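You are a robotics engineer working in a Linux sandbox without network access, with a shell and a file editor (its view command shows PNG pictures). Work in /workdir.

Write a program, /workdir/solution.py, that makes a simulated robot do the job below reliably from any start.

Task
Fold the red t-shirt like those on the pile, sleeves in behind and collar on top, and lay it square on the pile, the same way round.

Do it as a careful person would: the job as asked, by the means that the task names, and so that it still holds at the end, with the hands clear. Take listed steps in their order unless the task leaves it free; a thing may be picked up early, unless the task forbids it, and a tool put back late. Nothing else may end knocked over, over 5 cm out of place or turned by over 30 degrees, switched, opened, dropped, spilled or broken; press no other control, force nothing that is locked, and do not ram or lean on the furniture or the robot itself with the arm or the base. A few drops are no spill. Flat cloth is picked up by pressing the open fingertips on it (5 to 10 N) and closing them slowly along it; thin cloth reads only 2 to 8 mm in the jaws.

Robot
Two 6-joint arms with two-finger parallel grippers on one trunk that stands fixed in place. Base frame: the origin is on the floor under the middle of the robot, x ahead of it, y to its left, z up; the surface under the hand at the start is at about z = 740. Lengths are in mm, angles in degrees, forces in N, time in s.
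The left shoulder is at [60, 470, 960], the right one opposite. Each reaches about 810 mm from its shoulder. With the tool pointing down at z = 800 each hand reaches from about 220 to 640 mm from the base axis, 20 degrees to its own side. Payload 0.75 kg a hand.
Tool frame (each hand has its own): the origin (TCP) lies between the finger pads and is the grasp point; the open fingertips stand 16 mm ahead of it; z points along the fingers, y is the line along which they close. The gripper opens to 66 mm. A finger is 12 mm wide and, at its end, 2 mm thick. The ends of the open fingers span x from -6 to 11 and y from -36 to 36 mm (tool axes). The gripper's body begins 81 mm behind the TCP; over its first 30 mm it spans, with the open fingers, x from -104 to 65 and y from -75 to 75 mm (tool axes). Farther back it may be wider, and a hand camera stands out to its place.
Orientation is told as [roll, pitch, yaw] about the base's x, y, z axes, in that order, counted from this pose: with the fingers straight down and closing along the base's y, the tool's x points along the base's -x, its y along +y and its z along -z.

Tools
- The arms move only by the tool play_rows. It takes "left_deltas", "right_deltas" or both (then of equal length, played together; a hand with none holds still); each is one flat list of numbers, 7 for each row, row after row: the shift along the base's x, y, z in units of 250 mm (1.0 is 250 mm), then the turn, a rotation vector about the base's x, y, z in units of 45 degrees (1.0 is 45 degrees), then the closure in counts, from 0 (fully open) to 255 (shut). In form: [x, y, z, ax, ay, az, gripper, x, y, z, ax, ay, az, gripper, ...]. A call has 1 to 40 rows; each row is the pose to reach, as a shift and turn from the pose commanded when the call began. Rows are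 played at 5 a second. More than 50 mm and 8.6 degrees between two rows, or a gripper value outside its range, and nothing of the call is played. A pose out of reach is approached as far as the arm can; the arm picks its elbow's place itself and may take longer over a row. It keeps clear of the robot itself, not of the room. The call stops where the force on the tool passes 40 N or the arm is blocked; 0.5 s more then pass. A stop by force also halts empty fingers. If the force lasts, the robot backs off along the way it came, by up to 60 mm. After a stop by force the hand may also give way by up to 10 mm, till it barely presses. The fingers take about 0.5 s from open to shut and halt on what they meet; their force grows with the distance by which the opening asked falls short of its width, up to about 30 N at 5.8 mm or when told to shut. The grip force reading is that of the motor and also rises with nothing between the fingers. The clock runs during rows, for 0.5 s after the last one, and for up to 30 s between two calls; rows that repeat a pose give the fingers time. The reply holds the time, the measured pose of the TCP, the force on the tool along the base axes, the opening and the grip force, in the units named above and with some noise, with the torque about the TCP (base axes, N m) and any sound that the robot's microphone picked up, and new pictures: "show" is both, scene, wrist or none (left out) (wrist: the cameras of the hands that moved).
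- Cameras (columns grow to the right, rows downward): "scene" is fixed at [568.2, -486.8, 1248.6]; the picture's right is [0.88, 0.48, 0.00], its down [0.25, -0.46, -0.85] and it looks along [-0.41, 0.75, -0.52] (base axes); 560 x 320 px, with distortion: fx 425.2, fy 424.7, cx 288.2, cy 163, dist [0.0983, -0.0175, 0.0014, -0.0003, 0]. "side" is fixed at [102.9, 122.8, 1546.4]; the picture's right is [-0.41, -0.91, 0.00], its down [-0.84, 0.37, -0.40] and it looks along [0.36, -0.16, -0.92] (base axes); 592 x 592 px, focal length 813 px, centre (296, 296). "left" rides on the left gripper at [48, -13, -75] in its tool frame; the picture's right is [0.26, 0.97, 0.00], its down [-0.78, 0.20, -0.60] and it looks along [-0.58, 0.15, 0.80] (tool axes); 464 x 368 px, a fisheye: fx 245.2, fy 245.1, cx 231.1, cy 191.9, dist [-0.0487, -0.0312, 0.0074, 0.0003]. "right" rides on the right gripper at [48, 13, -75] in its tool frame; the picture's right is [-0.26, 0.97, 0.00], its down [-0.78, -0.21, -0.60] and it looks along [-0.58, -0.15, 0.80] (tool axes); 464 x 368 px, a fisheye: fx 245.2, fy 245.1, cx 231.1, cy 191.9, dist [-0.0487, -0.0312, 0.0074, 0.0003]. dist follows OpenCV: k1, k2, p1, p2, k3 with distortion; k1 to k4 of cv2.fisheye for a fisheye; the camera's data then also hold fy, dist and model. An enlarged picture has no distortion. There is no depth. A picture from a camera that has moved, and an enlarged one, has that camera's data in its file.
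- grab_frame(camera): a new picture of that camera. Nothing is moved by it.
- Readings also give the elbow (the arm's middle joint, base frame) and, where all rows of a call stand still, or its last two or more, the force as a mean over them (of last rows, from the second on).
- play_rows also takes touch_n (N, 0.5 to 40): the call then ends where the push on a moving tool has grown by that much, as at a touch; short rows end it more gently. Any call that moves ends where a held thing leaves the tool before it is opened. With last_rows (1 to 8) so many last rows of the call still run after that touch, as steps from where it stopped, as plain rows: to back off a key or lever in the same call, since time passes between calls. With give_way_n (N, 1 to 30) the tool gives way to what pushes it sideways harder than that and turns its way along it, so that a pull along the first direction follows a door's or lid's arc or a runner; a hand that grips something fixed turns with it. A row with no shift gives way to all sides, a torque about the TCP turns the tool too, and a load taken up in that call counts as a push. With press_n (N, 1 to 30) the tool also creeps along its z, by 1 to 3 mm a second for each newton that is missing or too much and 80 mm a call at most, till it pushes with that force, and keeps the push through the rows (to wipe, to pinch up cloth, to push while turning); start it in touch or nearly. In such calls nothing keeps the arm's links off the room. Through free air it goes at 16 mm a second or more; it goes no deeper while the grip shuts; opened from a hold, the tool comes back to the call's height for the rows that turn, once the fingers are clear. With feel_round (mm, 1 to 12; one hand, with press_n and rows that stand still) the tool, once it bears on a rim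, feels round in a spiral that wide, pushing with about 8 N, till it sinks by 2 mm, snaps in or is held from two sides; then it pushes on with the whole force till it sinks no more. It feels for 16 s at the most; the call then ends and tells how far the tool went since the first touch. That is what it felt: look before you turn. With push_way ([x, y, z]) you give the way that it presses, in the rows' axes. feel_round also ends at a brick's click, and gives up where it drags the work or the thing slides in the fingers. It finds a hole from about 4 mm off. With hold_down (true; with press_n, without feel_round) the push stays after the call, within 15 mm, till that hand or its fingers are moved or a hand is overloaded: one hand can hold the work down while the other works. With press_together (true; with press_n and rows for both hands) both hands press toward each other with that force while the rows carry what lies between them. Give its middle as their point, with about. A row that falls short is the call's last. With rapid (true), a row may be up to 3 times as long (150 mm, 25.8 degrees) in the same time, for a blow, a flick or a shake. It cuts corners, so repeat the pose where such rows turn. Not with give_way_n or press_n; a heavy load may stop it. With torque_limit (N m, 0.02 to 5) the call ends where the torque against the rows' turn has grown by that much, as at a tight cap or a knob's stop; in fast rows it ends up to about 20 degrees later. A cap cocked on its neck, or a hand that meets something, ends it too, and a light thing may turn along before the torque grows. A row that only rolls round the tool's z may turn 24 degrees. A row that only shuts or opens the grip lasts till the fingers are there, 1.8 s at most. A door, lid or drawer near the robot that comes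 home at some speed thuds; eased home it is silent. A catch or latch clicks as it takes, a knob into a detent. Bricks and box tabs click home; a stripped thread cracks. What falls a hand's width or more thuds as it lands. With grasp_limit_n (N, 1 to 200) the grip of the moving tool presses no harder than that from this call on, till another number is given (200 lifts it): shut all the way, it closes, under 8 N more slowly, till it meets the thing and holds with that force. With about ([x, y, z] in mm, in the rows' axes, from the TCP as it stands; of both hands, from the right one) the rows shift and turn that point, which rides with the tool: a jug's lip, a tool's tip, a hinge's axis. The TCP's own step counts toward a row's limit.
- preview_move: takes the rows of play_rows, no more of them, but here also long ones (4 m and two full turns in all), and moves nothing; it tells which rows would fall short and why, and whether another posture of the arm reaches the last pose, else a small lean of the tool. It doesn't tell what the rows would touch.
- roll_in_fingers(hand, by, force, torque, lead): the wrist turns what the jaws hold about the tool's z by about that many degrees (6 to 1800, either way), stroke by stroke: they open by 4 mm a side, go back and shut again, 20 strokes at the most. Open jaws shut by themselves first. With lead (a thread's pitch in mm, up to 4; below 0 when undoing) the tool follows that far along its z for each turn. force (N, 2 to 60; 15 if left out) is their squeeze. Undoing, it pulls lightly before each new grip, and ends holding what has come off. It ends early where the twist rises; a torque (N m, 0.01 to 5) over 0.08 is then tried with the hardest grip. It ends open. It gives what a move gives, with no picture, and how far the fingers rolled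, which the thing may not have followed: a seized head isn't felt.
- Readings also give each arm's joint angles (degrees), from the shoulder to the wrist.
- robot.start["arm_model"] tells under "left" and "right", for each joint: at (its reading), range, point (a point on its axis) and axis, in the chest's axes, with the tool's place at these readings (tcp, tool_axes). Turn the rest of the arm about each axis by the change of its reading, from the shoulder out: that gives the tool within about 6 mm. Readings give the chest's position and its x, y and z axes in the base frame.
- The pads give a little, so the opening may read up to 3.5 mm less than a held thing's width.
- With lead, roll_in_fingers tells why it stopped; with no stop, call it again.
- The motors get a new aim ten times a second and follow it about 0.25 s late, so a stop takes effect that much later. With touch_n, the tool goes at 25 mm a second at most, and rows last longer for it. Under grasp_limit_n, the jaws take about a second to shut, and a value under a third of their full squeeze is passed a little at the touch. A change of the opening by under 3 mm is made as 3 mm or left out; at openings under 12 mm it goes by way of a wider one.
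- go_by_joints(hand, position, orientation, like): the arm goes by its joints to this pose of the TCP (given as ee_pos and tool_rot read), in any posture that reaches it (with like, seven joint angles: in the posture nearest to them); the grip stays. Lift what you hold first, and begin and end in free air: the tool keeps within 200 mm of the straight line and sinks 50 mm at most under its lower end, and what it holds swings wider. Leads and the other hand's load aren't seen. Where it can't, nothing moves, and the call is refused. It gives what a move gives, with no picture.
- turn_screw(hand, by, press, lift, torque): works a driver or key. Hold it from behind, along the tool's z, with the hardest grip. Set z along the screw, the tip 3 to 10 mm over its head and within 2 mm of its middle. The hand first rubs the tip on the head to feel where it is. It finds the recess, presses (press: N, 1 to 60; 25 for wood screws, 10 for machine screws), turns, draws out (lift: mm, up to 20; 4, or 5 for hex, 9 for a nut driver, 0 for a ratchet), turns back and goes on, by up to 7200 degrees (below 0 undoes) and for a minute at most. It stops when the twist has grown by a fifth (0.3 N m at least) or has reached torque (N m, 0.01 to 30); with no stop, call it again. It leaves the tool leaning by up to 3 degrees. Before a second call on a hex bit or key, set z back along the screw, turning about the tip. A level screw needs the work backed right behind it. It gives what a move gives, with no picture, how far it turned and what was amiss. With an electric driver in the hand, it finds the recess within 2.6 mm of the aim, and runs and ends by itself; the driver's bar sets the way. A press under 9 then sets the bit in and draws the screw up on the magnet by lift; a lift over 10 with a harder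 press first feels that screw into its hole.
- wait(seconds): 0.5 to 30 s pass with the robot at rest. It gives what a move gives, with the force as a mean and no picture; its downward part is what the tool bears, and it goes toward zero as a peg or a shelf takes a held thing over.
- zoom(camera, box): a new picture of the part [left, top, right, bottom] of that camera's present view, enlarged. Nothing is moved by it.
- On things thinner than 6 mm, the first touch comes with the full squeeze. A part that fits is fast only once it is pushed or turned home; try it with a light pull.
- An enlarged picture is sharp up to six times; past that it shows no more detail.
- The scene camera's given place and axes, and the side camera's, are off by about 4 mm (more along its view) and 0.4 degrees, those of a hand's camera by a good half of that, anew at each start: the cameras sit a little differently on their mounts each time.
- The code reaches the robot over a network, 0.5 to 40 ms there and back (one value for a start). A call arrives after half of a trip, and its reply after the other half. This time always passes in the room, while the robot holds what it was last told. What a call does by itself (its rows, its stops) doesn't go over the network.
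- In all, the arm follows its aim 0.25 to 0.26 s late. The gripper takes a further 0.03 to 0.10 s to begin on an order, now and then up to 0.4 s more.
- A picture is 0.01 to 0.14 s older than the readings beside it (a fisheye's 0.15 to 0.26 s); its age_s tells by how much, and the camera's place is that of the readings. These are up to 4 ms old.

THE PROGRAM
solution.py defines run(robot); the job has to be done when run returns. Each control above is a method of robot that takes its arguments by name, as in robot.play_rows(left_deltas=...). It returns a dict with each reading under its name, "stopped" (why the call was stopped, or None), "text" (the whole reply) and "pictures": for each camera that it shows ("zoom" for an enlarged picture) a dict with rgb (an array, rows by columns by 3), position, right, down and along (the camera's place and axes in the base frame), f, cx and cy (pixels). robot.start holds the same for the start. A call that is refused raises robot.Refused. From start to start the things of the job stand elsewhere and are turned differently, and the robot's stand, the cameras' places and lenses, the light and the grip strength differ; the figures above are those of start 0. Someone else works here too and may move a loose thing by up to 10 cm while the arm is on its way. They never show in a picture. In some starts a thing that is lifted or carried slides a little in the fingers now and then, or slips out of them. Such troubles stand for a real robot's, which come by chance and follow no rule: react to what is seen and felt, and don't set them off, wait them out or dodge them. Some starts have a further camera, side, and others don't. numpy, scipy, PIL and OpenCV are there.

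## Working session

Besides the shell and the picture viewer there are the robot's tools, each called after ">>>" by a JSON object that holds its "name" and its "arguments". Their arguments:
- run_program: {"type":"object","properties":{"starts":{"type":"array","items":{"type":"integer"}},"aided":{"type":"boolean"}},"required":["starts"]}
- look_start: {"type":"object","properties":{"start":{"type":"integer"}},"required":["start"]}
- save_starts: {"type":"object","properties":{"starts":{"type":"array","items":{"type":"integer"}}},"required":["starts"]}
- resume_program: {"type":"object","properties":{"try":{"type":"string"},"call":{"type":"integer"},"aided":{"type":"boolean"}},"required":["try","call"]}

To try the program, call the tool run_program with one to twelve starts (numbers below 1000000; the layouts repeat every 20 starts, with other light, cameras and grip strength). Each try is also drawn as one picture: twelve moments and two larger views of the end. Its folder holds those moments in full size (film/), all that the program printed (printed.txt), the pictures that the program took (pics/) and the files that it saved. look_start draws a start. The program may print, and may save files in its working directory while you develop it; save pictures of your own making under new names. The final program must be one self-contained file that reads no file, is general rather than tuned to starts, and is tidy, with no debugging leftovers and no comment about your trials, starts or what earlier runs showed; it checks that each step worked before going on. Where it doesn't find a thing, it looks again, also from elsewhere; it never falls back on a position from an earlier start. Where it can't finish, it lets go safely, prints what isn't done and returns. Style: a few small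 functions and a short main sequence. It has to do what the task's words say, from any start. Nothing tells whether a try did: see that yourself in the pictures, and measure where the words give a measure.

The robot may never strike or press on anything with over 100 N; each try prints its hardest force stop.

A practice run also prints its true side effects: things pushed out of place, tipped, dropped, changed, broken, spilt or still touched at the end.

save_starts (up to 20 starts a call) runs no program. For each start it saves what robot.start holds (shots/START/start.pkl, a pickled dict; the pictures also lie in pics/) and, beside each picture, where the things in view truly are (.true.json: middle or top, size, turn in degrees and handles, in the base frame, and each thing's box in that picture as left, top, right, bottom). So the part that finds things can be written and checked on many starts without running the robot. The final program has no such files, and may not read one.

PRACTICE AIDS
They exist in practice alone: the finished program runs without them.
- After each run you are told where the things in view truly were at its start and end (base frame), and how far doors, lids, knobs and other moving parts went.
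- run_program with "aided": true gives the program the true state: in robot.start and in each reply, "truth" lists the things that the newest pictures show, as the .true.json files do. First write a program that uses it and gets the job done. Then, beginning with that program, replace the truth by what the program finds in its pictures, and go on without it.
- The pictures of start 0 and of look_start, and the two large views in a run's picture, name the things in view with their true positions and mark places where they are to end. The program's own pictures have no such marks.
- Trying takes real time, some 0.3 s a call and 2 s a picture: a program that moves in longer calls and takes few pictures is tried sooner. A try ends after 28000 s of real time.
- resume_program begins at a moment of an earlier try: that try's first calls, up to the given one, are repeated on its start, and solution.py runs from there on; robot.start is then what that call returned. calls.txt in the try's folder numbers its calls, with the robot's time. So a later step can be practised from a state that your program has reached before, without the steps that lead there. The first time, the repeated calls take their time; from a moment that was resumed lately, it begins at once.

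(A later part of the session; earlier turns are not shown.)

```bash
cd /workdir; cat dev/c_dev.py; echo ------; cat dev/e11.py; echo ------; cat dev/old_b13.py; echo -----; cat dev/mk.py; echo ----; cat dev/mock.py
```

```text
import time, builtins, traceback, sys
np.set_printoptions(precision=1, suppress=True, linewidth=220)
def note(*a):
    with open('log.txt','a') as f: builtins.print(*a,file=f)
def snap(arms,*cams):
    for c in cams:
        if c in HANDS or c in arms.fixed_cameras: arms.picture(c)
T0=time.time(); TR={}
def truth(arms,which):
    if which!='folded' and 'red' in TR: t=TR['red']; note('TRUE red',{k:t[k] for k in t if k not in('name','box')})
    if which!='red' and 'top' in TR: t=TR['top']; note('TRUE top',t['centre'],t['yaw']+90,t['tilt'])
_picture=Arms.picture
def picture(s,camera):
    g=s.robot.grab_frame
    class R:
        def grab_frame(_,camera):
            r=g(camera=camera)
            for t in r.get('truth') or []:
                if t['name'].startswith('red'): TR['red']=t
                if t['name'].startswith('folded') and t['centre'][2]>783: TR['top']=t
            return r
    real=s.robot; s.robot=R()
    try: return _picture(s,camera)
    finally: s.robot=real
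Arms.picture=picture
_play=Arms.play
def play(s,aims):
    try: return _play(s,aims)
    finally:
        l=s.reading; fr=sys._getframe(2)
        for h in aims: note(f"  {fr.f_code.co_name}:{fr.f_lineno} t={l['time_s']:.1f}/{time.time()-T0:.0f} {h[0]} aim={s.aim[h][:6]} lag={s.lag(h)} F={l[h+'_wrist_force']} gap={s.gap(h)}")
        x=[x for x in l['text'].split('\n') if x and not x.startswith(('left_','right_','time_s','chest','left joints','right joints'))]
        if x: note('   >>',l['stopped'],x)
Arms.play=play
def _logged(cls):
    loc=cls.locate
    def locate(s,pics):
        v,seen=loc(s,pics); note('survey' if s.z<770 else 'pile',s.pose,getattr(s,'sides',None),getattr(s,'size',None),'seen',round(seen,2)); truth(None,'red' if s.z<770 else 'folded'); return v,seen
    cls.locate=locate
_logged(Shirt); _logged(Packet)
_po=pinch_once
def pinch_once(arms,thing,grips,hover):
    r=_po(arms,thing,grips,hover)
    for h in grips: note('pinch',h,arms.gap(h),'shift',r[h],'lean',arms.aim[h][4:6],'skew',np.degrees(arms.skew[h].as_rotvec()))
    return r
def variant(robot): return VARIANT.get(tuple(int(round(v)) for v in robot.start['pictures']['scene']['position'][:2]),0)
P={}
------
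BASE=dict(s=0.4,gy=112,arc1=0.65,arc2=0.8,b1=-4,b2=-2,follow=25,land1=19,land2=16,sweep2=24,w=85,
  ka=33,kgap=50,kbite=36,ktilt=8,kstay=0.7,karc=0.95,kpow=1.5,kland=32,kb=14,ksweep=24,kwide=4,ktwist=0.6,kx=245,kkeep=0.5,kout=15,kfollow=0,
  cgap=58,cbite=44,ctilt=12,cstay=0.3,cland=14,cb=15,H=180,fall=70,bend=1,rise=0.4,count=36,psi=85)
VAR=[dict(H=150),
 dict(H=180,karc=0.85,kpow=1.3),
 dict(H=210,karc=1.05),
 dict(H=240,kpow=2),
 dict(H=270,ktwist=1),
 dict(H=150,kland=44,psi=95,follow=40),
 dict(H=180,kfollow=20,s=0.3),
 dict(H=210,kb=4,s=0.3,follow=10),
 dict(H=240,karc=0.85,kpow=2,ktwist=0.4),
 dict(H=180,karc=1.05,kpow=2,kb=24,psi=70),
 dict(H=210,kland=24,psi=70,follow=40),
 dict(H=270,kstay=0.3,kwide=8,psi=70)]
def run(robot):
    P.update(BASE); P.update(VAR[variant(robot)]); note(VAR[variant(robot)])
    arms,shirt=Arms(robot),Shirt()
    try:
        survey(arms,shirt)
        fold_side(arms,shirt,'right')
        fold_side(arms,shirt,'left')
        packet=fold_collar(arms,shirt)
        turn_round(arms,packet,vec(420,-30,P['psi']-3))
        pile=find_pile(arms)
        tow(arms,packet,pile)
    except Trouble as e: note('ABORT',e); print('ABORT',e)
    except Exception: note(traceback.format_exc()); print('CRASH')
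------


# ---------------------------------------------------------------- the things

def folded_corner(across):
    """Where a side's crease meets the shoulder, which the fold draws down a little."""
    return vec(np.interp(across, HALF_SHIRT[5:2:-1, 1], HALF_SHIRT[5:2:-1, 0]) - 9, across)


class Shirt:
    """The shirt's pose and, for each folded side, its half width at the hem and at the shoulder."""

    def __init__(self):
        self.pose = vec(200, 0, 0)
        self.sides = {}

    def shape(self, sides=None):
        halves = {h: HALF_SHIRT for h in HANDS}
        for h, (near, far) in (sides or self.sides).items():
            halves[h] = np.array([(0, near), folded_corner(far), *HALF_SHIRT[5:]])
        return joined(halves['right'], halves['left'])

    def outline(self):
        return place(self.pose, self.shape())

    def locate(self, pics):
        def sides(values):
            return dict(zip(self.sides, values[3:].reshape(-1, 2)))

        z = TABLE + 1 + 1.5 * len(self.sides)
        pose = rough_pose(self.shape(), pics, z, (280, 620, -220, 220), self.pose[2] + np.arange(-40, 41, 5))
        values, views, seen = fit(lambda v: place(v, self.shape(sides(v))),
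                                  np.concatenate([pose, *self.sides.values()]),
                                  np.r_[25, 25, 5, [20, 20] * len(self.sides)], pics, z)
        self.pose, self.sides = values[:3], sides(values)
        return views, seen


class Packet:
    """A folded shirt: the pose of its middle, heading for the collar, its size and its height."""

    def __init__(self, pose, z, leeway):
        self.pose, self.size, self.z, self.leeway = pose, vec(*FOLDED, 0), z, leeway

    @staticmethod
    def shape(size):
        half = HALF_FOLDED * size[:2] / FOLDED
        half[0, 1] += size[2]
        return joined(half, half)

    def outline(self):
        return place(self.pose, self.shape(self.size))

    def locate(self, pics):
        (x, y, angle), (far, turn) = self.pose, self.leeway
        pose = rough_pose(self.shape(self.size), pics, self.z, (x - far, x + far, y - far, y + far),
                          angle + np.arange(-turn, turn + 1, 5))
        values, views, seen = fit(lambda v: place(v, self.shape(v[3:])), np.r_[pose, self.size],
                                  vec(25, 25, 5, 15, 15, 8), pics, self.z, (24, 12, 8))
        self.pose, self.size = values[:3], values[3:]
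        return views, seen


def survey(arms, thing):
    arms.move({h: [to((300, 200 * SIDE[h], 1010), 0, (0, 0), 66), to(rows=2)] for h in HANDS})
    pics = [arms.picture(c) for c in (*HANDS, *arms.fixed_cameras)]
    views, seen = thing.locate(pics)
    if isinstance(thing, Shirt):
        for pic, view in zip(pics[:2], views):
            frame = swing(pic['hand'], pic['tip'])
            change = Rot.from_matrix(camera_axes(view).T @ camera_axes(pic))
            arms.skew[pic['hand']] = frame.inv() * change * frame * arms.skew[pic['hand']]
    note('survey', thing.pose, getattr(thing, 'sides', None), getattr(thing, 'size', None), 'seen', round(seen, 2), [np.degrees(s.as_rotvec()) for s in arms.skew.values()])
    truth(arms, 'red')
    if seen < 0.3:
        raise Trouble('shirt not found')


def look_down(arms, xy):
    arms.move({'right': [to(at(xy + vec(70, 0), 260), 0, (22, 0), 66), to(rows=2)]})
    return arms.picture('right')


def find_pile(arms):
    pile = Packet(vec(400, -430, 0), PILE_TOP - 11, (170, 45))
    pics = [look_down(arms, pile.pose[:2])]
    views, seen = pile.locate(pics)
    note('pile', pile.pose, pile.size, round(seen, 2))
    pile.leeway = (40, 10)
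    for spot, height in (((-60, -60), 50), ((0, 0), 120)):
        arms.move({'right': [to(vec(*place(pile.pose, spot), PILE_TOP + height), pile.pose[2], (0, 0), 66), to(rows=2)]})
        pics.append(arms.picture('right'))
    views, seen = pile.locate(pics)
    note('pile', pile.pose, pile.size, round(seen, 2))
    truth(arms, 'folded')
    return pile


# ---------------------------------------------------------------- handling cloth

def must(done, what):
    if not done:
        raise Trouble(what)


def bear_down(arms, hands, force):
    """Lowers those of the hands that don't yet press with this force."""
    for _ in range(2):
        light = [h for h in hands if arms.push(h) < force]
        if light:
            must(arms.move({h: [to(arms.aim[h][:3] - UP * min(force + 3 - arms.push(h), 8), rows=2)] for h in light}), 'press')


def slide(arms, thing, pose, spots, taut=2, depth=3):
    """Presses shut fingertips on the spots (hand: place on the thing, yaw) and slides it to pose."""
    middle = np.mean([spot for spot, _ in spots.values()], axis=0)
    start, end = place(thing.pose, middle), place(pose, middle)
    end = end + 9 * unit(end - start)
    turn = pose[2] - thing.pose[2]

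    def waypoint(h, t, height, rows=1):
        spot, yaw = spots[h]
        spot = spot - middle + unit(spot - middle) * taut * min(1, 6 * t)
        return to(at(start + (end - start) * t + turned(spot, thing.pose[2] + turn * t), height), yaw + turn * t, (0, 0), 0, rows)

    steps = np.linspace(0, 1, int(max(np.linalg.norm(end - start) / 16, abs(turn) / P['spin'], 2)) + 1)
    must(arms.move({h: [waypoint(h, 0, 110), waypoint(h, 0, 20, 3), waypoint(h, 0, -depth, 2), to()]
                    + [waypoint(h, t, -depth) for t in steps[1:]] + [to(), waypoint(h, 1, 110, 3)] for h in spots}), 'slide')
    thing.pose = pose


def pinch(arms, thing, grips, z=TABLE + 1, thickness=1):
    """grips: hand -> dict(edge, inward, yaw, lean, gap, bite, tilt, stay). Gives where each hand's cloth lay."""
    held, shifts = {}, {}
    for attempt in range(3):
        todo = {h: g for h, g in grips.items() if h not in held}
        edge = {h: place(thing.pose, g['edge']) for h, g in todo.items()}
        inward = {h: turned(g['inward'], thing.pose[2]) for h, g in todo.items()}
        tilt = {h: g['tilt'] + (0, 3, -3)[attempt] for h, g in todo.items()}
        half = {h: min(g['gap'] + 6 * attempt, 66) / 2 for h, g in todo.items()}
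        across = {h: half[h] * np.cos(np.radians(tilt[h])) for h in todo}
        rise = {h: half[h] * np.sin(np.radians(tilt[h])) for h in todo}
        bite = {h: g['bite'] + 4 * attempt for h, g in todo.items()}
        mid = {h: at(edge[h] + inward[h] * (bite[h] - across[h]), rise[h]) for h in todo}
        lean = {}
        for h, g in todo.items():
            along = turned(inward[h], 90)
            along *= np.sign(along @ (shoulder(h) - mid[h])[:2])
            lean[h] = arms.reaching(h, mid[h] - UP * 12 - np.r_[along * 6, 0], g['lean'] - inward[h] * tilt[h], along)
        must(arms.move({h: [to(mid[h] + UP * (60 if attempt else 110), g['yaw'] + thing.pose[2], lean[h], 2 * half[h]), to(mid[h] + UP * 36, rows=2), to(rows=2)] for h, g in todo.items()}), 'reach for pinch')
        for h in todo:
            shift = near_shift(arms.picture(h), thing.outline(), edge[h], z)
            note('shift', h, shift, 'lean', lean[h])
            shifts[h] = vec(0, 0) if shift is None else shift
            mid[h] += np.r_[shifts[h], 0]
        aim = {h: mid[h] - arms.lag(h) * (1, 1, 0) for h in todo}
        must(arms.move({h: [to(aim[h] + UP * 32), to(aim[h] + UP * 16, rows=2)] for h in todo}), 'lower')
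        must(arms.move({h: [to(mid[h] - arms.lag(h) * (1, 1, 0) - UP * P['depth'], rows=2)] for h in todo}), 'press')
        bear_down(arms, todo, 6)
        shut = {h: vec(*(inward[h] * across[h] * g['stay']), -0.8 * rise[h]) for h, g in todo.items()}
        arms.move({h: [to(arms.aim[h][:3] + shut[h], gap=0, rows=5), to()] for h in todo})
        arms.move({h: [to(at(mid[h] + shut[h], 10), gap=0, rows=2)] for h in todo})
        for h, g in todo.items():
            note('pinch', h, attempt, arms.gap(h), {k: g[k] for k in ('gap', 'bite', 'tilt', 'stay')})
            if arms.gap(h) > (thickness if attempt < 2 else 1):
                held[h] = g['edge'] + g['inward'] * bite[h]
            elif arms.gap(h) > 1:
                out = at(mid[h] + shut[h] - np.r_[inward[h] * 25, 0], 20)
                arms.move({h: [to(gap=22), to(out, rows=3)]})
        if len(held) == len(grips):
            return held, shifts
    raise Trouble('pinch')


def mirrored(point, a, b):
    along = unit(b - a)
    return 2 * (a + along * ((point - a) @ along)) - point


def fold(arms, shirt, grips, crease, pose, z=TABLE + 1):
    """Pinches two edge points, draws the shirt to pose and lays them over across the crease."""
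    held, shifts = pinch(arms, shirt, grips, z)
    pull, over, clear = {}, {}, {}
    for h, g in grips.items():
        a, b = place(pose, held[h]), place(pose, mirrored(held[h], *crease))
        way = unit(b - a)
        radius = np.linalg.norm(b - a) / 2
        wide = g.get('wide', 0) * turned((0, SIDE[h]), pose[2])
        a, b = a + wide + shifts[h], b + way * g['beyond'] + wide + shifts[h] * g['keep']
        yaw0 = g['yaw'] + pose[2]
        twist = 2 * wrapped(heading(way) - heading(turned(g['inward'], pose[2]))) * g.get('twist', 1)
        rows = max(np.linalg.norm(at(a) - arms.aim[h][:3]) / 20, 2)
        pull[h] = [to(at(a, g['carry']), yaw0, g['lean'], 0, rows)]
        over[h] = []
        for t in np.linspace(0, 1, g.get('n', 14) + 1)[1:]:
            tip = at(a + (b - a) * t, radius * g['arc'] * (1 - abs(2 * t - 1) ** g.get('pow', 1.5)) + g['carry'] * (1 - t) + g['land'] * t)
            over[h].append(to(tip, yaw0 + twist * t, g['lean'] + (way * g['follow'] + vec(0, SIDE[h] * g.get('out', 0))) * t))
        outward = -turned(g['inward'], pose[2]); outward = outward - 2 * way * (outward @ way)
        out = b + outward * g['sweep']
        clear[h] = [to(gap=22), to(at(out, g['land'] + 10), rows=3), to(at(out if g['follow'] or 'n' in g else b, 120), lean=g['lean'], rows=3)]
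    must(arms.move(pull), 'pull')
    must(min(arms.gap(h) for h in grips) > 1, 'lost in pull')
    snap(arms, 'side') if 0 else None
    if 'n' in g:
        cut = int(g['n'] * 0.68)
        must(arms.move({h: p[:cut] for h, p in over.items()}), 'over')
        snap(arms, 'scene')
        over = {h: p[cut:] for h, p in over.items()}
    must(arms.move(over), 'over')
    note('landed', [arms.gap(h) for h in grips])
    must(arms.move(clear), 'clear')
    shirt.pose = pose


def fold_side(arms, shirt, hand, width, grip_pose, work_pose):
    s, other = SIDE[hand], OTHER[hand]
    if hand == 'right':
        spots = {'left': (vec(*P['spot1'][0]), 0), 'right': (vec(*P['spot1'][1]), 0)} if P['spot1'][0][0] > 200 else {'left': (vec(*P['spot1'][0]), 0), 'right': (vec(*P['spot1'][1]), 0)}
    else:
        spots = {'right': (vec(*P['spot2']), 0), 'left': (vec(70, -8), 0)}
    slide(arms, shirt, grip_pose, spots)
    survey(arms, shirt)
    cuff = HALF_SHIRT[2:4] * (1, s)
    along = unit(cuff[1] - cuff[0])
    common = dict(lean=vec(0, 0), gap=P['gap'], bite=P['bite'], tilt=P['tilt'], stay=P['stay'], carry=14, keep=P['keep'])
    grips = {hand: dict(common, edge=cuff[0] + P['s'] * (cuff[1] - cuff[0]), inward=turned(along, -90 * s), yaw=heading(along),
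                        arc=P['arc1'], land=P['land1'] + 5 * len(shirt.sides), follow=0, beyond=P['b1'], sweep=25),
             other: dict(common, edge=vec(26, s * HALF_SHIRT[0, 1]), inward=vec(0, -s), yaw=0,
                         arc=P['arc2'], land=P['land2'], follow=P['follow'], beyond=P['b2'], sweep=P['sweep2'], gap=P['gap2'], bite=P['bite2'])}
    fold(arms, shirt, grips, (vec(0, s * width[0]), vec(425, s * width[1])), work_pose)
    shirt.sides[hand] = vec(*width)
    survey(arms, shirt)


def fold_collar(arms, shirt):
    grips = {}
    for h in HANDS:
        s = SIDE[h]
        grips[h] = dict(edge=folded_corner(shirt.sides[h][1]) * (1, s), inward=turned((-1, 0), s * P['ka']), yaw=s * (90 + P['ka']), keep=P['kkeep'],
                        lean=vec(0, P['klean'] * s), gap=P['kgap'], bite=P['kbite'], tilt=P['ktilt'], stay=P['kstay'], carry=18,
                        arc=P['karc'], pow=P['kpow'], land=P['kland'], follow=0, out=P['kout'], beyond=P['kb'], sweep=P['ksweep'], n=22, wide=P['kwide'], twist=P['ktwist'])
    pose = vec(P['kx'], shirt.pose[1], 0)
    fold(arms, shirt, grips, (vec(216, 0), vec(216, 1)), pose, TABLE + 3)
    packet = Packet(vec(*place(pose, (108, 0)), 180), TABLE + 6, (70, 25))
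    survey(arms, packet)
    return packet


def turn_round(arms, packet, pose):
    """Turns the packet clockwise to pose, pressing on opposite corners."""
    stages = int(np.ceil((packet.pose[2] - pose[2]) / 128))
    for left in range(stages, 0, -1):
        goal = vec(*pose[:2], packet.pose[2] + (pose[2] - packet.pose[2]) / left)
        halfway = (packet.pose[2] + goal[2]) / 2
        corner = min(np.array([(-1, -1), (1, -1), (1, 1), (-1, 1)]) * (packet.size[:2] / 2 - P['inset']) - (6, 0), key=lambda c: abs(wrapped(heading(c) + halfway - 85)))
        yaw = wrapped(heading(corner) + packet.pose[2] - 90)
        note('spin', packet.pose, goal, corner, yaw)
        slide(arms, packet, goal - (0, 0, P['extra']), {'left': (corner, yaw), 'right': (-corner - (12, 0), yaw)}, P['ttaut'], P['tdepth'])
        survey(arms, packet)


def trail(start, end, lever, count=36):
    """The way of a held point `lever` of a packet that trails behind it from pose start to pose end."""
    ahead = unit(lever)
    wheel = -ahead * (3700 / np.linalg.norm(lever) + P['wheel'])
    a, b = place(start, wheel), place(end, wheel)
    turn = np.radians(end[2] - start[2])
    bend = np.linalg.norm(b - a) / np.cos(turn / 4) ** 2
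    curve = CubicHermiteSpline((0, 1), (a, b), (turned(ahead, start[2]) * bend, turned(ahead, end[2]) * bend))
    t = np.linspace(0, 1, count + 1)
    angles = np.degrees(np.unwrap(np.radians([heading(v) for v in curve(t, 1)])))
    angles += start[2] - angles[0]
    return np.array([place(vec(*p, angle), lever - wheel) for p, angle in zip(curve(t), angles)]), angles


def tow_grip(packet):
    edge, inward = packet.shape(packet.size)[0], unit(vec(1, 1))
    return dict(edge=edge, inward=inward, yaw=heading(inward) - 90, lean=vec(0, 0), gap=P['cgap'], bite=P['cbite'], tilt=P['ctilt'], stay=P['cstay'])


def tow_start(packet, pile):
    grip = tow_grip(packet)
    lever = grip['edge'] + grip['inward'] * grip['bite']
    wheel = -unit(lever) * (3700 / np.linalg.norm(lever) + P['wheel'])
    pose = vec(*P['from'], 60)
    for _ in range(4):
        pose[2] = 2 * (heading(place(pile.pose, wheel) - place(pose, wheel)) - heading(lever)) - pile.pose[2]
    pose[2] = np.clip(pose[2], P['least'], 128)
    pose[:2] -= np.interp(pose[2], (90, 128), (0, 32))
    return pose


def tow(arms, packet, pile):
    h = 'right'
    grip = tow_grip(packet)
    lever = pinch(arms, packet, {h: grip}, packet.z, 4)[0][h]
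    arms.move({'left': [to((330, 120, 1020), -90, (0, 15), 66)]})
    snap(arms, 'left', h)
    start = packet.pose
    path, angles = trail(start, vec(*place(pile.pose, unit(lever) * P['cb']), pile.pose[2]), lever)
    strain = [wrapped(heading(d) - a - heading(lever)) for d, a in zip(np.diff(path, axis=0), angles)]
    note('tow', start, pile.pose, lever, np.array(strain[::5]), path[::6].T)
    gone = np.r_[0, np.cumsum(np.linalg.norm(np.diff(path, axis=0), axis=1))]
    off = np.max(abs(turned(path - pile.pose[:2], -pile.pose[2])) - FOLDED / 2, axis=1)
    low = PILE_TOP - TABLE + P['cland']
    entry = gone[np.argmax(off < 15)]
    rest = gone[-1] - entry
    heights = np.interp(gone, (0, max(entry - 130, 1), max(entry - 10, 2), entry + rest * P['cpeak'], gone[-1]), (12, 16, P['ch0'], P['ch'], low))
    points = [to(at(q, z), grip['yaw'] + a, turned(unit(lever), a) * P['clean'] * min(1, g / 150), 0, P['crows']) for q, a, z, g in zip(path, angles, heights, gone)]
    first = np.argmax(gone > entry - 60)
    cuts = [1, first, *np.linspace(first, len(points), 3)[1:].astype(int)]
    for k, (i, j) in enumerate(zip(cuts, cuts[1:])):
        paths = {h: points[i:j]}
        if k == 0:
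            paths['left'] = [to()] * (j - i - 1) + [to((330, -20, 1020), -90, (0, 25))]
        must(arms.move(paths), 'tow')
        snap(arms, 'left')
        truth(arms, 'both')
    snap(arms, h)
    way = np.r_[-turned(grip['inward'], pile.pose[2]), 0]
    tip = points[-1][:3]
    must(arms.move({h: [to(gap=30), to(tip + way * 34 + UP * 4, rows=4), to(tip + way * 40 + UP * 110, lean=(0, 0), rows=3)]}), 'release')
    look_down(arms, pile.pose[:2])
    snap(arms, 'left')
    truth(arms, 'both')
-----
import sys,pickle
# mk.py lib exp starts...
lib,exp=sys.argv[1:3]; keys={}
for n,i in enumerate(sys.argv[3:]):
    s=pickle.load(open(f'/workdir/shots/{i}/start.pkl','rb')); keys[tuple(int(round(v)) for v in s['pictures']['scene']['position'][:2])]=n
open('/workdir/solution.py','w').write(''.join(open('/workdir/dev/'+l).read()+'\n' for l in lib.split(','))+f'\nVARIANT={keys!r}\n'+open('/workdir/dev/'+exp).read())
----
import sys,os,pickle,numpy as np,cv2
from scipy.spatial.transform import Rotation as Rot
from cam import start
st=int(sys.argv[1]); os.makedirs('/tmp/mock',exist_ok=True); os.chdir('/tmp/mock'); open('log.txt','w').close()
G={}; exec(compile(open('/workdir/solution.py').read(),'solution.py','exec'),G)
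D=G['FINGERS_DOWN']
class Arm:
    def __init__(s,m):
        s.m=m; s.q0=np.radians(m['at']); s.q=s.q0.copy(); s.ax=np.array(m['axis']); s.pt=np.array(m['point'])+[0,0,960]
        s.p0=np.array(m['tcp'])+[0,0,960]; s.R0=Rot.from_matrix(np.array(m['tool_axes']).T); s.rng=np.array(m['range']); s.ext=np.array([[999.,-999]]*7)
    def fk(s,q):
        R=np.eye(3); t=np.zeros(3); A=[];Pt=[]
        for i in range(7):
            A.append(R@s.ax[i]); Pt.append(R@s.pt[i]+t)
            r=Rot.from_rotvec(s.ax[i]*(q[i]-s.q0[i])).as_matrix(); t=t+R@(s.pt[i]-r@s.pt[i]); R=R@r
        p=R@s.p0+t; A=np.array(A); return p,Rot.from_matrix(R)*s.R0,np.vstack([np.cross(A,p-np.array(Pt)).T,A.T*200])
    def ik(s,p,R):
        for _ in range(30):
            a,b,J=s.fk(s.q); e=np.r_[p-a,(R*b.inv()).as_rotvec()*200]
            if np.linalg.norm(e)<.3: break
            s.q=s.q+np.clip(np.linalg.solve(J.T@J+30*np.eye(7),J.T@e),-.3,.3)
        d=np.degrees(s.q); s.ext[:,0]=np.minimum(s.ext[:,0],d); s.ext[:,1]=np.maximum(s.ext[:,1],d)
        bad=[i for i in range(7) if i!=2 and not s.rng[i,0]+1.5<d[i]<s.rng[i,1]-1.5]
        return (bad,d.round(),round(np.linalg.norm(e))) if bad or np.linalg.norm(e)>2 else None
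class Robot:
    class Refused(Exception): pass
    def __init__(s):
        s.start=start(st); s.t=0; s.n=0
        import json,glob
        tr=[t for f in glob.glob(f'/workdir/shots/{st}/pics/*.true.json') for t in (lambda d: d if isinstance(d,list) else d.get('things',d))(json.load(open(f)))]
        s.start['truth']=tr; s.r={k:v for k,v in s.start.items() if k!='pictures'}
        s.arm={h:Arm(s.start['arm_model'][h]) for h in ('left','right')}
        s.cam={}
        for h in s.arm:
            p=s.start['pictures'][h]; R=Rot.from_euler('xyz',s.r[h+'_tool_rot'],degrees=True).as_matrix()
            s.cam[h]=(R.T@(np.array(p['position'])-s.r[h+'_ee_pos']),{k:R.T@p[k] for k in('right','down','along')})
    def play_rows(s,**kw):
        for h in s.arm:
            if h+'_deltas' not in kw: continue
            rows=np.array(kw[h+'_deltas']).reshape(-1,7); assert len(rows)<=40
            d=np.diff(np.vstack([np.zeros(7),rows]),axis=0); assert np.linalg.norm(d[:,:3],axis=1).max()*250<50,'long'
            p0=np.array(s.r[h+'_ee_pos']); R0=Rot.from_euler('xyz',s.r[h+'_tool_rot'],degrees=True); told=False; Rp=R0
            for row in rows:
                p=p0+row[:3]*250; R=Rot.from_rotvec(np.radians(row[3:6]*45))*R0; assert np.degrees((R*Rp.inv()).magnitude())<8.6; Rp=R
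                b=s.arm[h].ik(p,R*D)
                if b and not told:
                    f=sys._getframe(1)
                    while f.f_code.co_name in('move','must','play'): f=f.f_back
                    print('LIMIT',f.f_code.co_name,f.f_lineno,h,p.round(),b); told=True
            s.r[h+'_ee_pos']=list(p); s.r[h+'_tool_rot']=list(R.as_euler('xyz',degrees=True)); s.r[h+'_wrist_force']=[0,0,7]; s.r[h+'_finger_gap']=max(5.5,66*(1-rows[-1,6]/255))
        os.environ.get('ROWS') and print(sys._getframe(3).f_code.co_name,len(rows),end='; '); s.t+=len(rows)*.2+.5; s.n+=1; s.r['time_s']=s.t; s.r['text']=''; s.r['stopped']=None; return dict(s.r)
    def grab_frame(s,camera):
        p=dict(s.start['pictures'][camera]); s.n+=1
        if camera in s.cam:
            R=Rot.from_euler('xyz',s.r[camera+'_tool_rot'],degrees=True).as_matrix(); o,A=s.cam[camera]
            p['position']=list(R@o+s.r[camera+'_ee_pos']); p.update({k:list(R@v) for k,v in A.items()})
        im=np.full_like(p['rgb'],(200,180,140))
        for poly,z in WORLD():
            X=np.dstack(np.meshgrid(np.arange(poly[:,0].min(),poly[:,0].max(),.5),np.arange(poly[:,1].min(),poly[:,1].max(),.5)))
            m=np.zeros(X.shape[:2],np.uint8); cv2.fillPoly(m,[np.int32((poly-X[0,0])*2)],1); Q=X[m>0]
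            u,v=G['pixels'](p,np.c_[Q,np.full(len(Q),z)]); u=np.int32(u+.5); v=np.int32(v+.5); ok=(u>=0)&(v>=0)&(u<im.shape[1])&(v<im.shape[0])
            k=np.zeros(im.shape[:2],np.uint8); k[v[ok],u[ok]]=1; im[cv2.morphologyEx(k,cv2.MORPH_CLOSE,np.ones((3,3)))>0]=(190,70,65)
        p['rgb']=im; return {**s.r,'pictures':{camera:p}}
true=G['Shirt'](); true.pose=np.array([190.,0,0]); rb=Robot()
pl=max((t for t in rb.start['truth'] if t['name'].startswith('folded')),key=lambda t:t['centre'][2],default=dict(centre=[456,-419,792],yaw=-113)); PILE=np.array([*pl['centre'][:2],pl['yaw']+90])
W={'t':true}
def WORLD(): return [(W['t'].outline(),W['t'].z),(G['place'](PILE,np.array([(-115,-95),(115,-95),(115,95),(-115,95.)])),802)]
_v,_f=G['survey'],G['fold']
def survey(arms,thing):
    if sys._getframe(1).f_code.co_name=='slide': W['t'].pose=thing.pose.copy()
    return _v(arms,thing)
def fold(arms,shirt,grips,flights,crease,pose,*z):
    r=_f(arms,shirt,grips,flights,crease,pose,*z); true.pose=pose.copy(); a,b=crease
    if abs(b[1])>.5: true.sides['left' if a[1]>0 else 'right']=np.array([abs(a[1]),abs(a[1])])
    else: W['t']=G['Packet'](np.r_[G['place'](pose,(108,0)),pose[2]+180],753,(0,0))
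    return r
G['survey'],G['fold']=survey,fold
G['run'](rb); print(st,'time',round(rb.t),'calls',rb.n,'pile',PILE)
if len(sys.argv)>2:
    for h in rb.arm: print(h,rb.arm[h].ext.round().T)
```

```bash
cd /workdir/dev; cat mix.py; echo ----; cat te.py; echo ----; cat pt.py; echo; python3 te.py 013 2 18 9 31 3 15 4 7 10 12 79 8; python3 te.py 014 2 31 3 15 4 7 10 12 79 8 14 17; head -3 ../runs/013_start2/log.txt; grep -h "^tow" -A2 ../runs/013_start*/log.txt | cut -c1-250
```

```text
import sys,glob
from cam import *; from montage import montage
run=sys.argv[1]; ims=[];L=[]; what=sys.argv[2].split(','); cols=int(sys.argv[3]); w=int(sys.argv[4])
for st in sys.argv[5:]:
    d=f'/workdir/runs/{run}_start{st}/pics/'
    for k in what:
        cam={'s':'side','l':'left','r':'right','e':'right','c':'scene'}[k[0]]; fs=sorted(glob.glob(d+f'*_{cam}.png'))
        try: f=fs[int(k[1:] or -1)]
        except IndexError: ims.append(np.zeros((300,330,3),np.uint8)); L.append(''); continue
        p=load(f); c=p['position']
        if k[0]=='s': im=topview(p,z=750,x0=190,x1=690,y0=-275,y1=275,s=1.6)
        elif k[0]=='e':
            import re
            t=open(f'/workdir/runs/{run}_start{st}/printed.txt').read()
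            im=topview(p,z=815,x0=c[0]-250,x1=c[0]+130,y0=c[1]-210,y1=c[1]+210,s=1.25)
        elif k[0]=='c': im=p['rgb'][:,:350]
        else: im=p['rgb'][0:320,55:405]
        ims.append(im); L.append(f'{st} {f[-len(cam)-8:-4]}')
montage(ims,'/workdir/dev/m1.png',cols,w,L)
----
import sys,numpy as np,ast,re
np.set_printoptions(precision=0,suppress=True,linewidth=200)
run=sys.argv[1]
for st in sys.argv[2:]:
    L=open(f'/workdir/runs/{run}_start{st}/log.txt').read().split('\n')
    red=[ast.literal_eval(l[9:]) for l in L if l.startswith('TRUE red')]; top=[l for l in L if l.startswith('TRUE top')]
    if len(top)<3: print(st,'no tow',[l for l in L if 'ABORT' in l]); continue
    T=[(np.array(ast.literal_eval(re.search(r'\[.*\]',l).group()))[:2],float(l.split()[-2])) for l in top]
    c,a=T[0]; a=np.radians(a); R=np.array([[np.cos(a),-np.sin(a)],[np.sin(a),np.cos(a)]]); f=lambda p:(np.array(p)[...,:2]-c)@R
    r=red[-1]; q=f(r['corners']); q=q[np.argsort(np.arctan2(q[:,1],q[:,0]))]
    ang=np.degrees(np.arctan2(*((q[1]+q[2]-q[0]-q[3])[::-1])))
    neck=[v for k,v in r.items() if 'top' in k and k!='top_z']
    print(f"{st:>4} RR{q[0]} FR{q[1]} FL{q[2]} RL{q[3]} ang {ang:.0f} mid{f(r['centre'])} h {r['top_z']-802:.0f} hem{f(r['own_corners'][:2]).ravel()} neck{f(neck[0]) if neck else ''} | top moved {np.linalg.norm(T[-1][0]-c):.0f} {T[-1][1]-T[0][1]:.0f}")
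----
import numpy as np,cv2,os
os.chdir('/tmp/mock')
G={}; exec(open('/workdir/solution.py').read(),G); P=G['P']; place=G['place']; vec=G['vec']
piles=[(390,-422,-27),(383,-409,-30),(456,-419,-23),(442,-400,-24),(462,-462,-17),(404,-438,-18),(449,-423,-5),(374,-435,-18),(430,-405,3),(355,-356,-8),(305,-353,1),(404,-440,27)]
ims=[]
R=np.array([(-110,-95),(110,-95),(110,95),(-110,95.)])
class A(G['Arms']):
    def __init__(s): s.skew={h:G['Rot'].identity() for h in ('left','right')}
for pl,v in zip(piles,G['VAR']):
    P.update(G['BASE']); P.update(v); held=vec(-79,-62); st=vec(420,-30,P['psi']); pl=vec(*pl)
    tips,ang=G['trail'](st,pl,held); im=np.full((330,400,3),255,np.uint8); f=lambda p:np.int32(np.c_[(150-np.atleast_2d(p)[:,1])/2,(820-np.atleast_2d(p)[:,0])/2])
    cv2.polylines(im,[f(place(pl,R))],True,(0,0,255),2); cv2.polylines(im,[f(place(st,R))],True,(0,160,0),1)
    mx=0
    for t,a in zip(tips,ang):
        z=t[2]-741; l=np.sqrt(max(265**2-min(z,260)**2,0)); tail=t[:2]-G['turned'](G['unit'](held),a)*l
        cv2.line(im,tuple(f(t[:2])[0].tolist()),tuple(f(tail)[0].tolist()),(200,200,200)); cv2.circle(im,tuple(f(t[:2])[0].tolist()),2,(int(z*.9),0,0),-1)
        mx=max(mx,np.linalg.norm(A().reaching('right',t,vec(0,0),G['unit']((G['shoulder']('right')-t)[:2]))))
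    cv2.putText(im,f"H{P['H']} lean {mx:.0f}",(5,15),0,.5,(0,0,0)); ims.append(im)
cv2.imwrite('/workdir/dev/m1.png',np.vstack([np.hstack(ims[i:i+4]) for i in (0,4,8)]))

   2 RR[-97. -92.] FR[116. -97.] FL[118.  98.] RL[-91.  91.] ang 0 mid[-3. -5.] h 36 hem[119.  40. 116. -44.] neck | top moved 0 0
  18 RR[-107.  -88.] FR[129. -83.] FL[123. 102.] RL[-101.   98.] ang 1 mid[-12.   1.] h 34 hem[124.  42. 125. -42.] neck | top moved 0 0
   9 RR[-107.  -75.] FR[120. -77.] FL[114. 115.] RL[-112.   97.] ang 2 mid[-17.  13.] h 32 hem[121.  71. 117. -23.] neck | top moved 0 0
  31 RR[-99. -75.] FR[121. -78.] FL[124. 105.] RL[-98. 108.] ang -1 mid[-5. 14.] h 29 hem[122.  55. 118. -23.] neck | top moved 0 0
   3 RR[-103.  -78.] FR[121. -78.] FL[116. 104.] RL[-76. 101.] ang 0 mid[-5.  9.] h 37 hem[127.  66. 124. -43.] neck | top moved 8 -3
  15 RR[-118.  -84.] FR[116. -92.] FL[129.  86.] RL[-77.  96.] ang -2 mid[ -9. -10.] h 34 hem[130.  43. 103. -59.] neck | top moved 14 -8
   4 RR[-139.  -64.] FR[  85. -104.] FL[118.  79.] RL[-112.   92.] ang -7 mid[-34.  -2.] h 36 hem[111.  29.  89. -50.] neck | top moved 20 -8
   7 RR[-76. -50.] FR[ 87. -96.] FL[104.  95.] RL[ 20. 111.] ang -14 mid[31. 14.] h 68 hem[ 95.  30. 105. -27.] neck | top moved 117 -1
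  10 RR[-105.  -49.] FR[  59. -147.] FL[159. -53.] RL[31. 56.] ang -36 mid[  9. -41.] h 68 hem[129. -83.  82. -98.] neck | top moved 21 0
12 no tow ['ABORT pull']
79 no tow ['ABORT pull']
8 no tow ['ABORT lower']
   2 RR[-116.  -84.] FR[  83. -105.] FL[128.  49.] RL[-84.  76.] ang -7 mid[-5. -8.] h 43 hem[113.  -4.  81. -33.] neck | top moved 0 0
  31 RR[-106.  -89.] FR[  76. -105.] FL[ 68. 173.] RL[-24. 158.] ang -0 mid[-4. 21.] h 43 hem[ 67. 110.  93.   4.] neck | top moved 0 0
   3 RR[-108.  -84.] FR[100. -85.] FL[112. 102.] RL[-98.  97.] ang 1 mid[-6. 14.] h 46 hem[109.  66.  96. -38.] neck | top moved 0 0
  15 RR[-113.  -86.] FR[  90. -118.] FL[129.  54.] RL[-11.  71.] ang -8 mid[  1. -21.] h 51 hem[121.   1.  97. -63.] neck | top moved 1 1
   4 RR[-136.  -74.] FR[  52. -127.] FL[136. -14.] RL[-50.  87.] ang -22 mid[-14. -25.] h 37 hem[ 125.  -62.   66. -110.] neck | top moved 5 1
   7 RR[-111.  -85.] FR[  75. -125.] FL[132.  44.] RL[-65.  83.] ang -12 mid[  2. -17.] h 38 hem[127.  -3.  96. -91.] neck | top moved 9 1
  10 RR[-110.  -94.] FR[ 100. -110.] FL[106.  78.] RL[-59.  16.] ang 7 mid[ -3. -20.] h 54 hem[103.  20. 102. -57.] neck | top moved 0 0
  12 RR[-109.  -85.] FR[  99. -108.] FL[131.  82.] RL[-75.  90.] ang -4 mid[ 3. -9.] h 46 hem[131.  26. 101. -46.] neck | top moved 0 0
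  79 RR[-108.  -81.] FR[  83. -109.] FL[135.  47.] RL[-56.  79.] ang -9 mid[  6. -14.] h 53 hem[133.   4. 100. -60.] neck | top moved 0 0
   8 RR[-118.  -89.] FR[  75. -124.] FL[139.  -4.] RL[-61.  75.] ang -16 mid[ -4. -29.] h 44 hem[117. -60.  92. -93.] neck | top moved 0 0
  14 RR[-97. -84.] FR[ 94. -75.] FL[142. 104.] RL[-57.  74.] ang 6 mid[15.  5.] h 54 hem[142. 104.  83.   8.] neck | top moved 0 0
  17 RR[-136.  -80.] FR[ 36. -78.] FL[ 99. 121.] RL[-118.   92.] ang 5 mid[-53.   4.] h 49 hem[ 96. 117.  65.   2.] neck | top moved 0 0
{}
  survey:409 t=1.4/2 l aim=[ 300.  200. 1010.    0.    0.    0.] lag=[ 1.  -2.5 -1.8] F=[2.9, -2.8, 1.1] gap=66.1
  survey:409 t=1.4/2 r aim=[ 300. -200. 1010.    0.    0.    0.] lag=[ 2.   2.  -0.1] F=[2.9, 4.3, 0.9] gap=66.1
tow [396.7 -43.  131.6] [ 379.9 -410.6  -29.1] [-67.4 -56.4] [-32.2 -31.8 -30.7 -33.  -40.6 -50.8 -51.7 -36.7] [[ 483.6  558.6  592.5  584.   521.4  408.7  289.7]
 [ -55.9 -146.8 -250.7 -354.  -436.9 -461.7 -427.9]]
  tow:660 t=143.8/1603 r aim=[ 560.2 -400.   792.5    8.2    0.8  -15. ] lag=[ -6.1   3.3 -10.3] F=[6.0, 0.8, -1.6] gap=4.6
--
tow [394.9 -50.9 124. ] [ 450.9 -427.7   -6.9] [-77.4 -75.2] [-32.1 -31.1 -31.3 -34.1 -40.  -46.4 -47.7 -39.8] [[ 500.5  564.3  599.2  600.1  557.6  470.9  361.9]
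 [ -73.  -152.4 -243.  -337.5 -423.5 -479.6 -495.5]]
  tow:660 t=150.6/1558 r aim=[ 602.7 -321.8  797.9   27.5   18.   -35.7] lag=[ -9.6   2.7 -17.5] F=[2.2, 1.0, -2.3] gap=3.9
--
tow [440.3 -10.6  81.7] [ 304.7 -379.3    1.6] [-81.1 -73. ] [-34.4 -35.7 -33.8 -30.4 -26.8 -24.  -22.4 -22.1] [[ 500.8  488.2  454.7  408.7  354.1  291.9  222.8]
 [-101.4 -184.5 -257.6 -320.7 -375.3 -421.5 -457.3]]
  tow:660 t=130.8/1463 r aim=[ 461.3 -246.2  796.8    6.2    0.8  -15. ] lag=[-4.7  0.7 -4.9] F=[4.7, 2.5, -1.3] gap=7.2
--
tow [449.8 -30.8  69.8] [ 306.9 -357.1    3.5] [-81.  -73.1] [-33.1 -33.3 -31.4 -28.4 -25.3 -22.7 -20.9 -20. ] [[ 490.5  468.6  433.4  389.9  340.6  286.4  227.7]
 [-132.1 -202.  -263.2 -316.5 -363.3 -404.  -437.8]]
  tow:660 t=121.4/1333 r aim=[ 463.5 -212.8  793.8    8.3    0.8   -8.5] lag=[-4.5  1.3 -8.4] F=[3.9, 2.2, -1.4] gap=7.4
--
tow [412.1 -44.5 113.5] [ 426.2 -405.5    2. ] [-82.9 -72.7] [-32.2 -31.8 -32.5 -34.8 -38.8 -42.8 -44.1 -40. ] [[ 511.8  550.3  564.8  552.2  508.7  435.2  343.1]
 [ -91.6 -170.5 -254.1 -336.9 -410.1 -461.3 -483.9]]
  tow:660 t=129.3/1422 r aim=[ 564.7 -268.2  793.9   33.8    7.5  -13. ] lag=[ -7.2   1.6 -13.8] F=[7.4, 1.0, -2.6] gap=3.8
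--
tow [431.7 -38.7  72.8] [ 402.6 -444.7   27.2] [-82.1 -65.7] [-12.2 -13.2 -14.5 -16.1 -17.8 -19.4 -20.8 -21.5] [[ 470.1  478.2  477.   465.1  441.5  405.7  357.8]
 [-136.6 -208.9 -281.7 -353.5 -422.4 -486.6 -544.3]]
  tow:660 t=114.6/1251 r aim=[ 478.8 -245.4  799.7   19.     2.4  -10.7] lag=[-5.2  1.8 -7.8] F=[3.9, 2.4, -2.4] gap=7.2
--
tow [392.7 -38.2 130.8] [ 388.3 -421.   -27.2] [-81.6 -66.1] [-32.9 -32.3 -31.4 -33.8 -41.4 -51.1 -52.  -37.8] [[ 496.1  569.8  601.6  589.8  522.8  405.2  281.5]
 [ -56.7 -153.2 -261.5 -368.2 -453.1 -478.4 -443.3]]
  tow:660 t=135.7/1471 r aim=[ 563.9 -415.4  790.6    8.6    0.    -0. ] lag=[ -7.4   5.6 -10.4] F=[5.7, 1.2, -2.5] gap=4.5
--
tow [391.7 -49.6 129.2] [ 403.6 -438.6  -17.2] [-77.4 -65.4] [-32.5 -32.1 -31.6 -33.8 -39.9 -47.3 -48.3 -37.9] [[ 491.3  560.8  592.9  585.2  528.8  425.8  306.6]
 [ -68.2 -157.5 -258.6 -360.3 -446.2 -488.3 -479.8]]
  tow:660 t=130.9/1440 r aim=[ 572.3 -391.8  794.    14.6    2.5  -14.8] lag=[ -6.2   3.9 -12.5] F=[5.8, 0.9, -1.2] gap=5.3
--
tow [427.8 -17.8  83.7] [ 336.1 -440.1   16. ] [-86.3 -70.6] [-29.4 -29.7 -27.8 -24.8 -21.7 -19.2 -17.5 -16.6] [[ 488.5  484.1  461.2  426.1  381.8  329.7  270.4]
 [-111.3 -197.2 -276.8 -349.9 -417.6 -479.7 -535.1]]
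  tow:660 t=132.8/1459 r aim=[ 461.2 -276.8  795.4   10.3    1.2  -15. ] lag=[-6.6  2.1 -5.3] F=[4.0, 0.7, -1.6] gap=5.1
```

```bash
cd /workdir/dev; cat e10.py; python3 mix.py 013 l-5,l-4,l-3,l-2,r-1 5 300 2 18 3 15 4 10
```

```text
BASE=dict(depth=7,gap=38,bite=24,gap2=38,bite2=24,tilt=4,stay=0,s=0.55,arc1=0.65,arc2=0.8,b1=-4,b2=-2,follow=15,spin=5,land1=19,land2=16,sweep2=20,keep=1,w=85,
  spot1=((325,170),(70,20)),spot2=(300,-62),
  ka=45,klean=0,kgap=50,kbite=36,ktilt=8,kstay=0.7,karc=0.85,kpow=1.3,kland=24,kb=24,ksweep=24,kwide=2,ktwist=1,kx=245,kkeep=0.5,kout=15,
  inset=(38,34),extra=3,ttaut=3,tdepth=0,wheel=15,least=52,cb=4,
  cgap=58,cbite=44,ctilt=12,cstay=0.3,ch0=90,ch=125,cpeak=0.5,cland=14,clean=15,crows=1)
BASE['from']=(430,-20)
S1=dict(follow=40,sweep2=30,land2=14); S2=dict(s=0.7,follow=30,spot2=(228,-5)); S3=dict(gap2=32,bite2=18,s=0.4,spot2=(320,-10),spot1=((325,170),(70,75)))
LOW=dict(karc=0.35,kpow=2); MID=dict(karc=0.58,kpow=1.7); BIG=dict(kgap=60,kbite=46); SMALL=dict(kgap=42,kbite=28)
VAR=[dict(),
 dict(S1,**LOW,ch=100,clean=0),
 dict(S2,**MID,ch=150,clean=30),
 dict(S3,**BIG,cgap=66,cbite=54),
 dict(LOW,**BIG,cstay=0.8),
 dict(S1,**MID,kstay=0,cgap=50,cbite=36),
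 dict(S2,**SMALL,kout=30,clean=40),
 dict(S3,**LOW,kstay=1,ktwist=0.5),
 dict(MID,**BIG,kstay=1,stay=0.5),
 dict(S1,ktwist=0.5,kland=34,cland=24),
 dict(S2,**LOW,**SMALL,kwide=-3),
 dict(S3,**MID,kwide=7,ch=150)]
def run(robot):
    P.update(BASE); P.update(VAR[variant(robot)]); note(VAR[variant(robot)])
    arms,shirt=Arms(robot),Shirt()
    try:
        survey(arms,shirt); W=P['w']
        fold_side(arms,shirt,'right',(W,W),vec(228,106,0),vec(203,0,0))
        r=shirt.sides['right']; w=np.clip(2*W+4-r[:2],W-5,W+6)
        fold_side(arms,shirt,'left',w,vec(230,-106,0),vec(196,0,0))
        packet=fold_collar(arms,shirt)
        pile=find_pile(arms)
        turn_round(arms,packet,tow_start(packet,pile))
        tow(arms,packet,pile)
    except Trouble as e: note('ABORT',e); print('ABORT',e)
    except Exception: note(traceback.format_exc()); print('CRASH')
```

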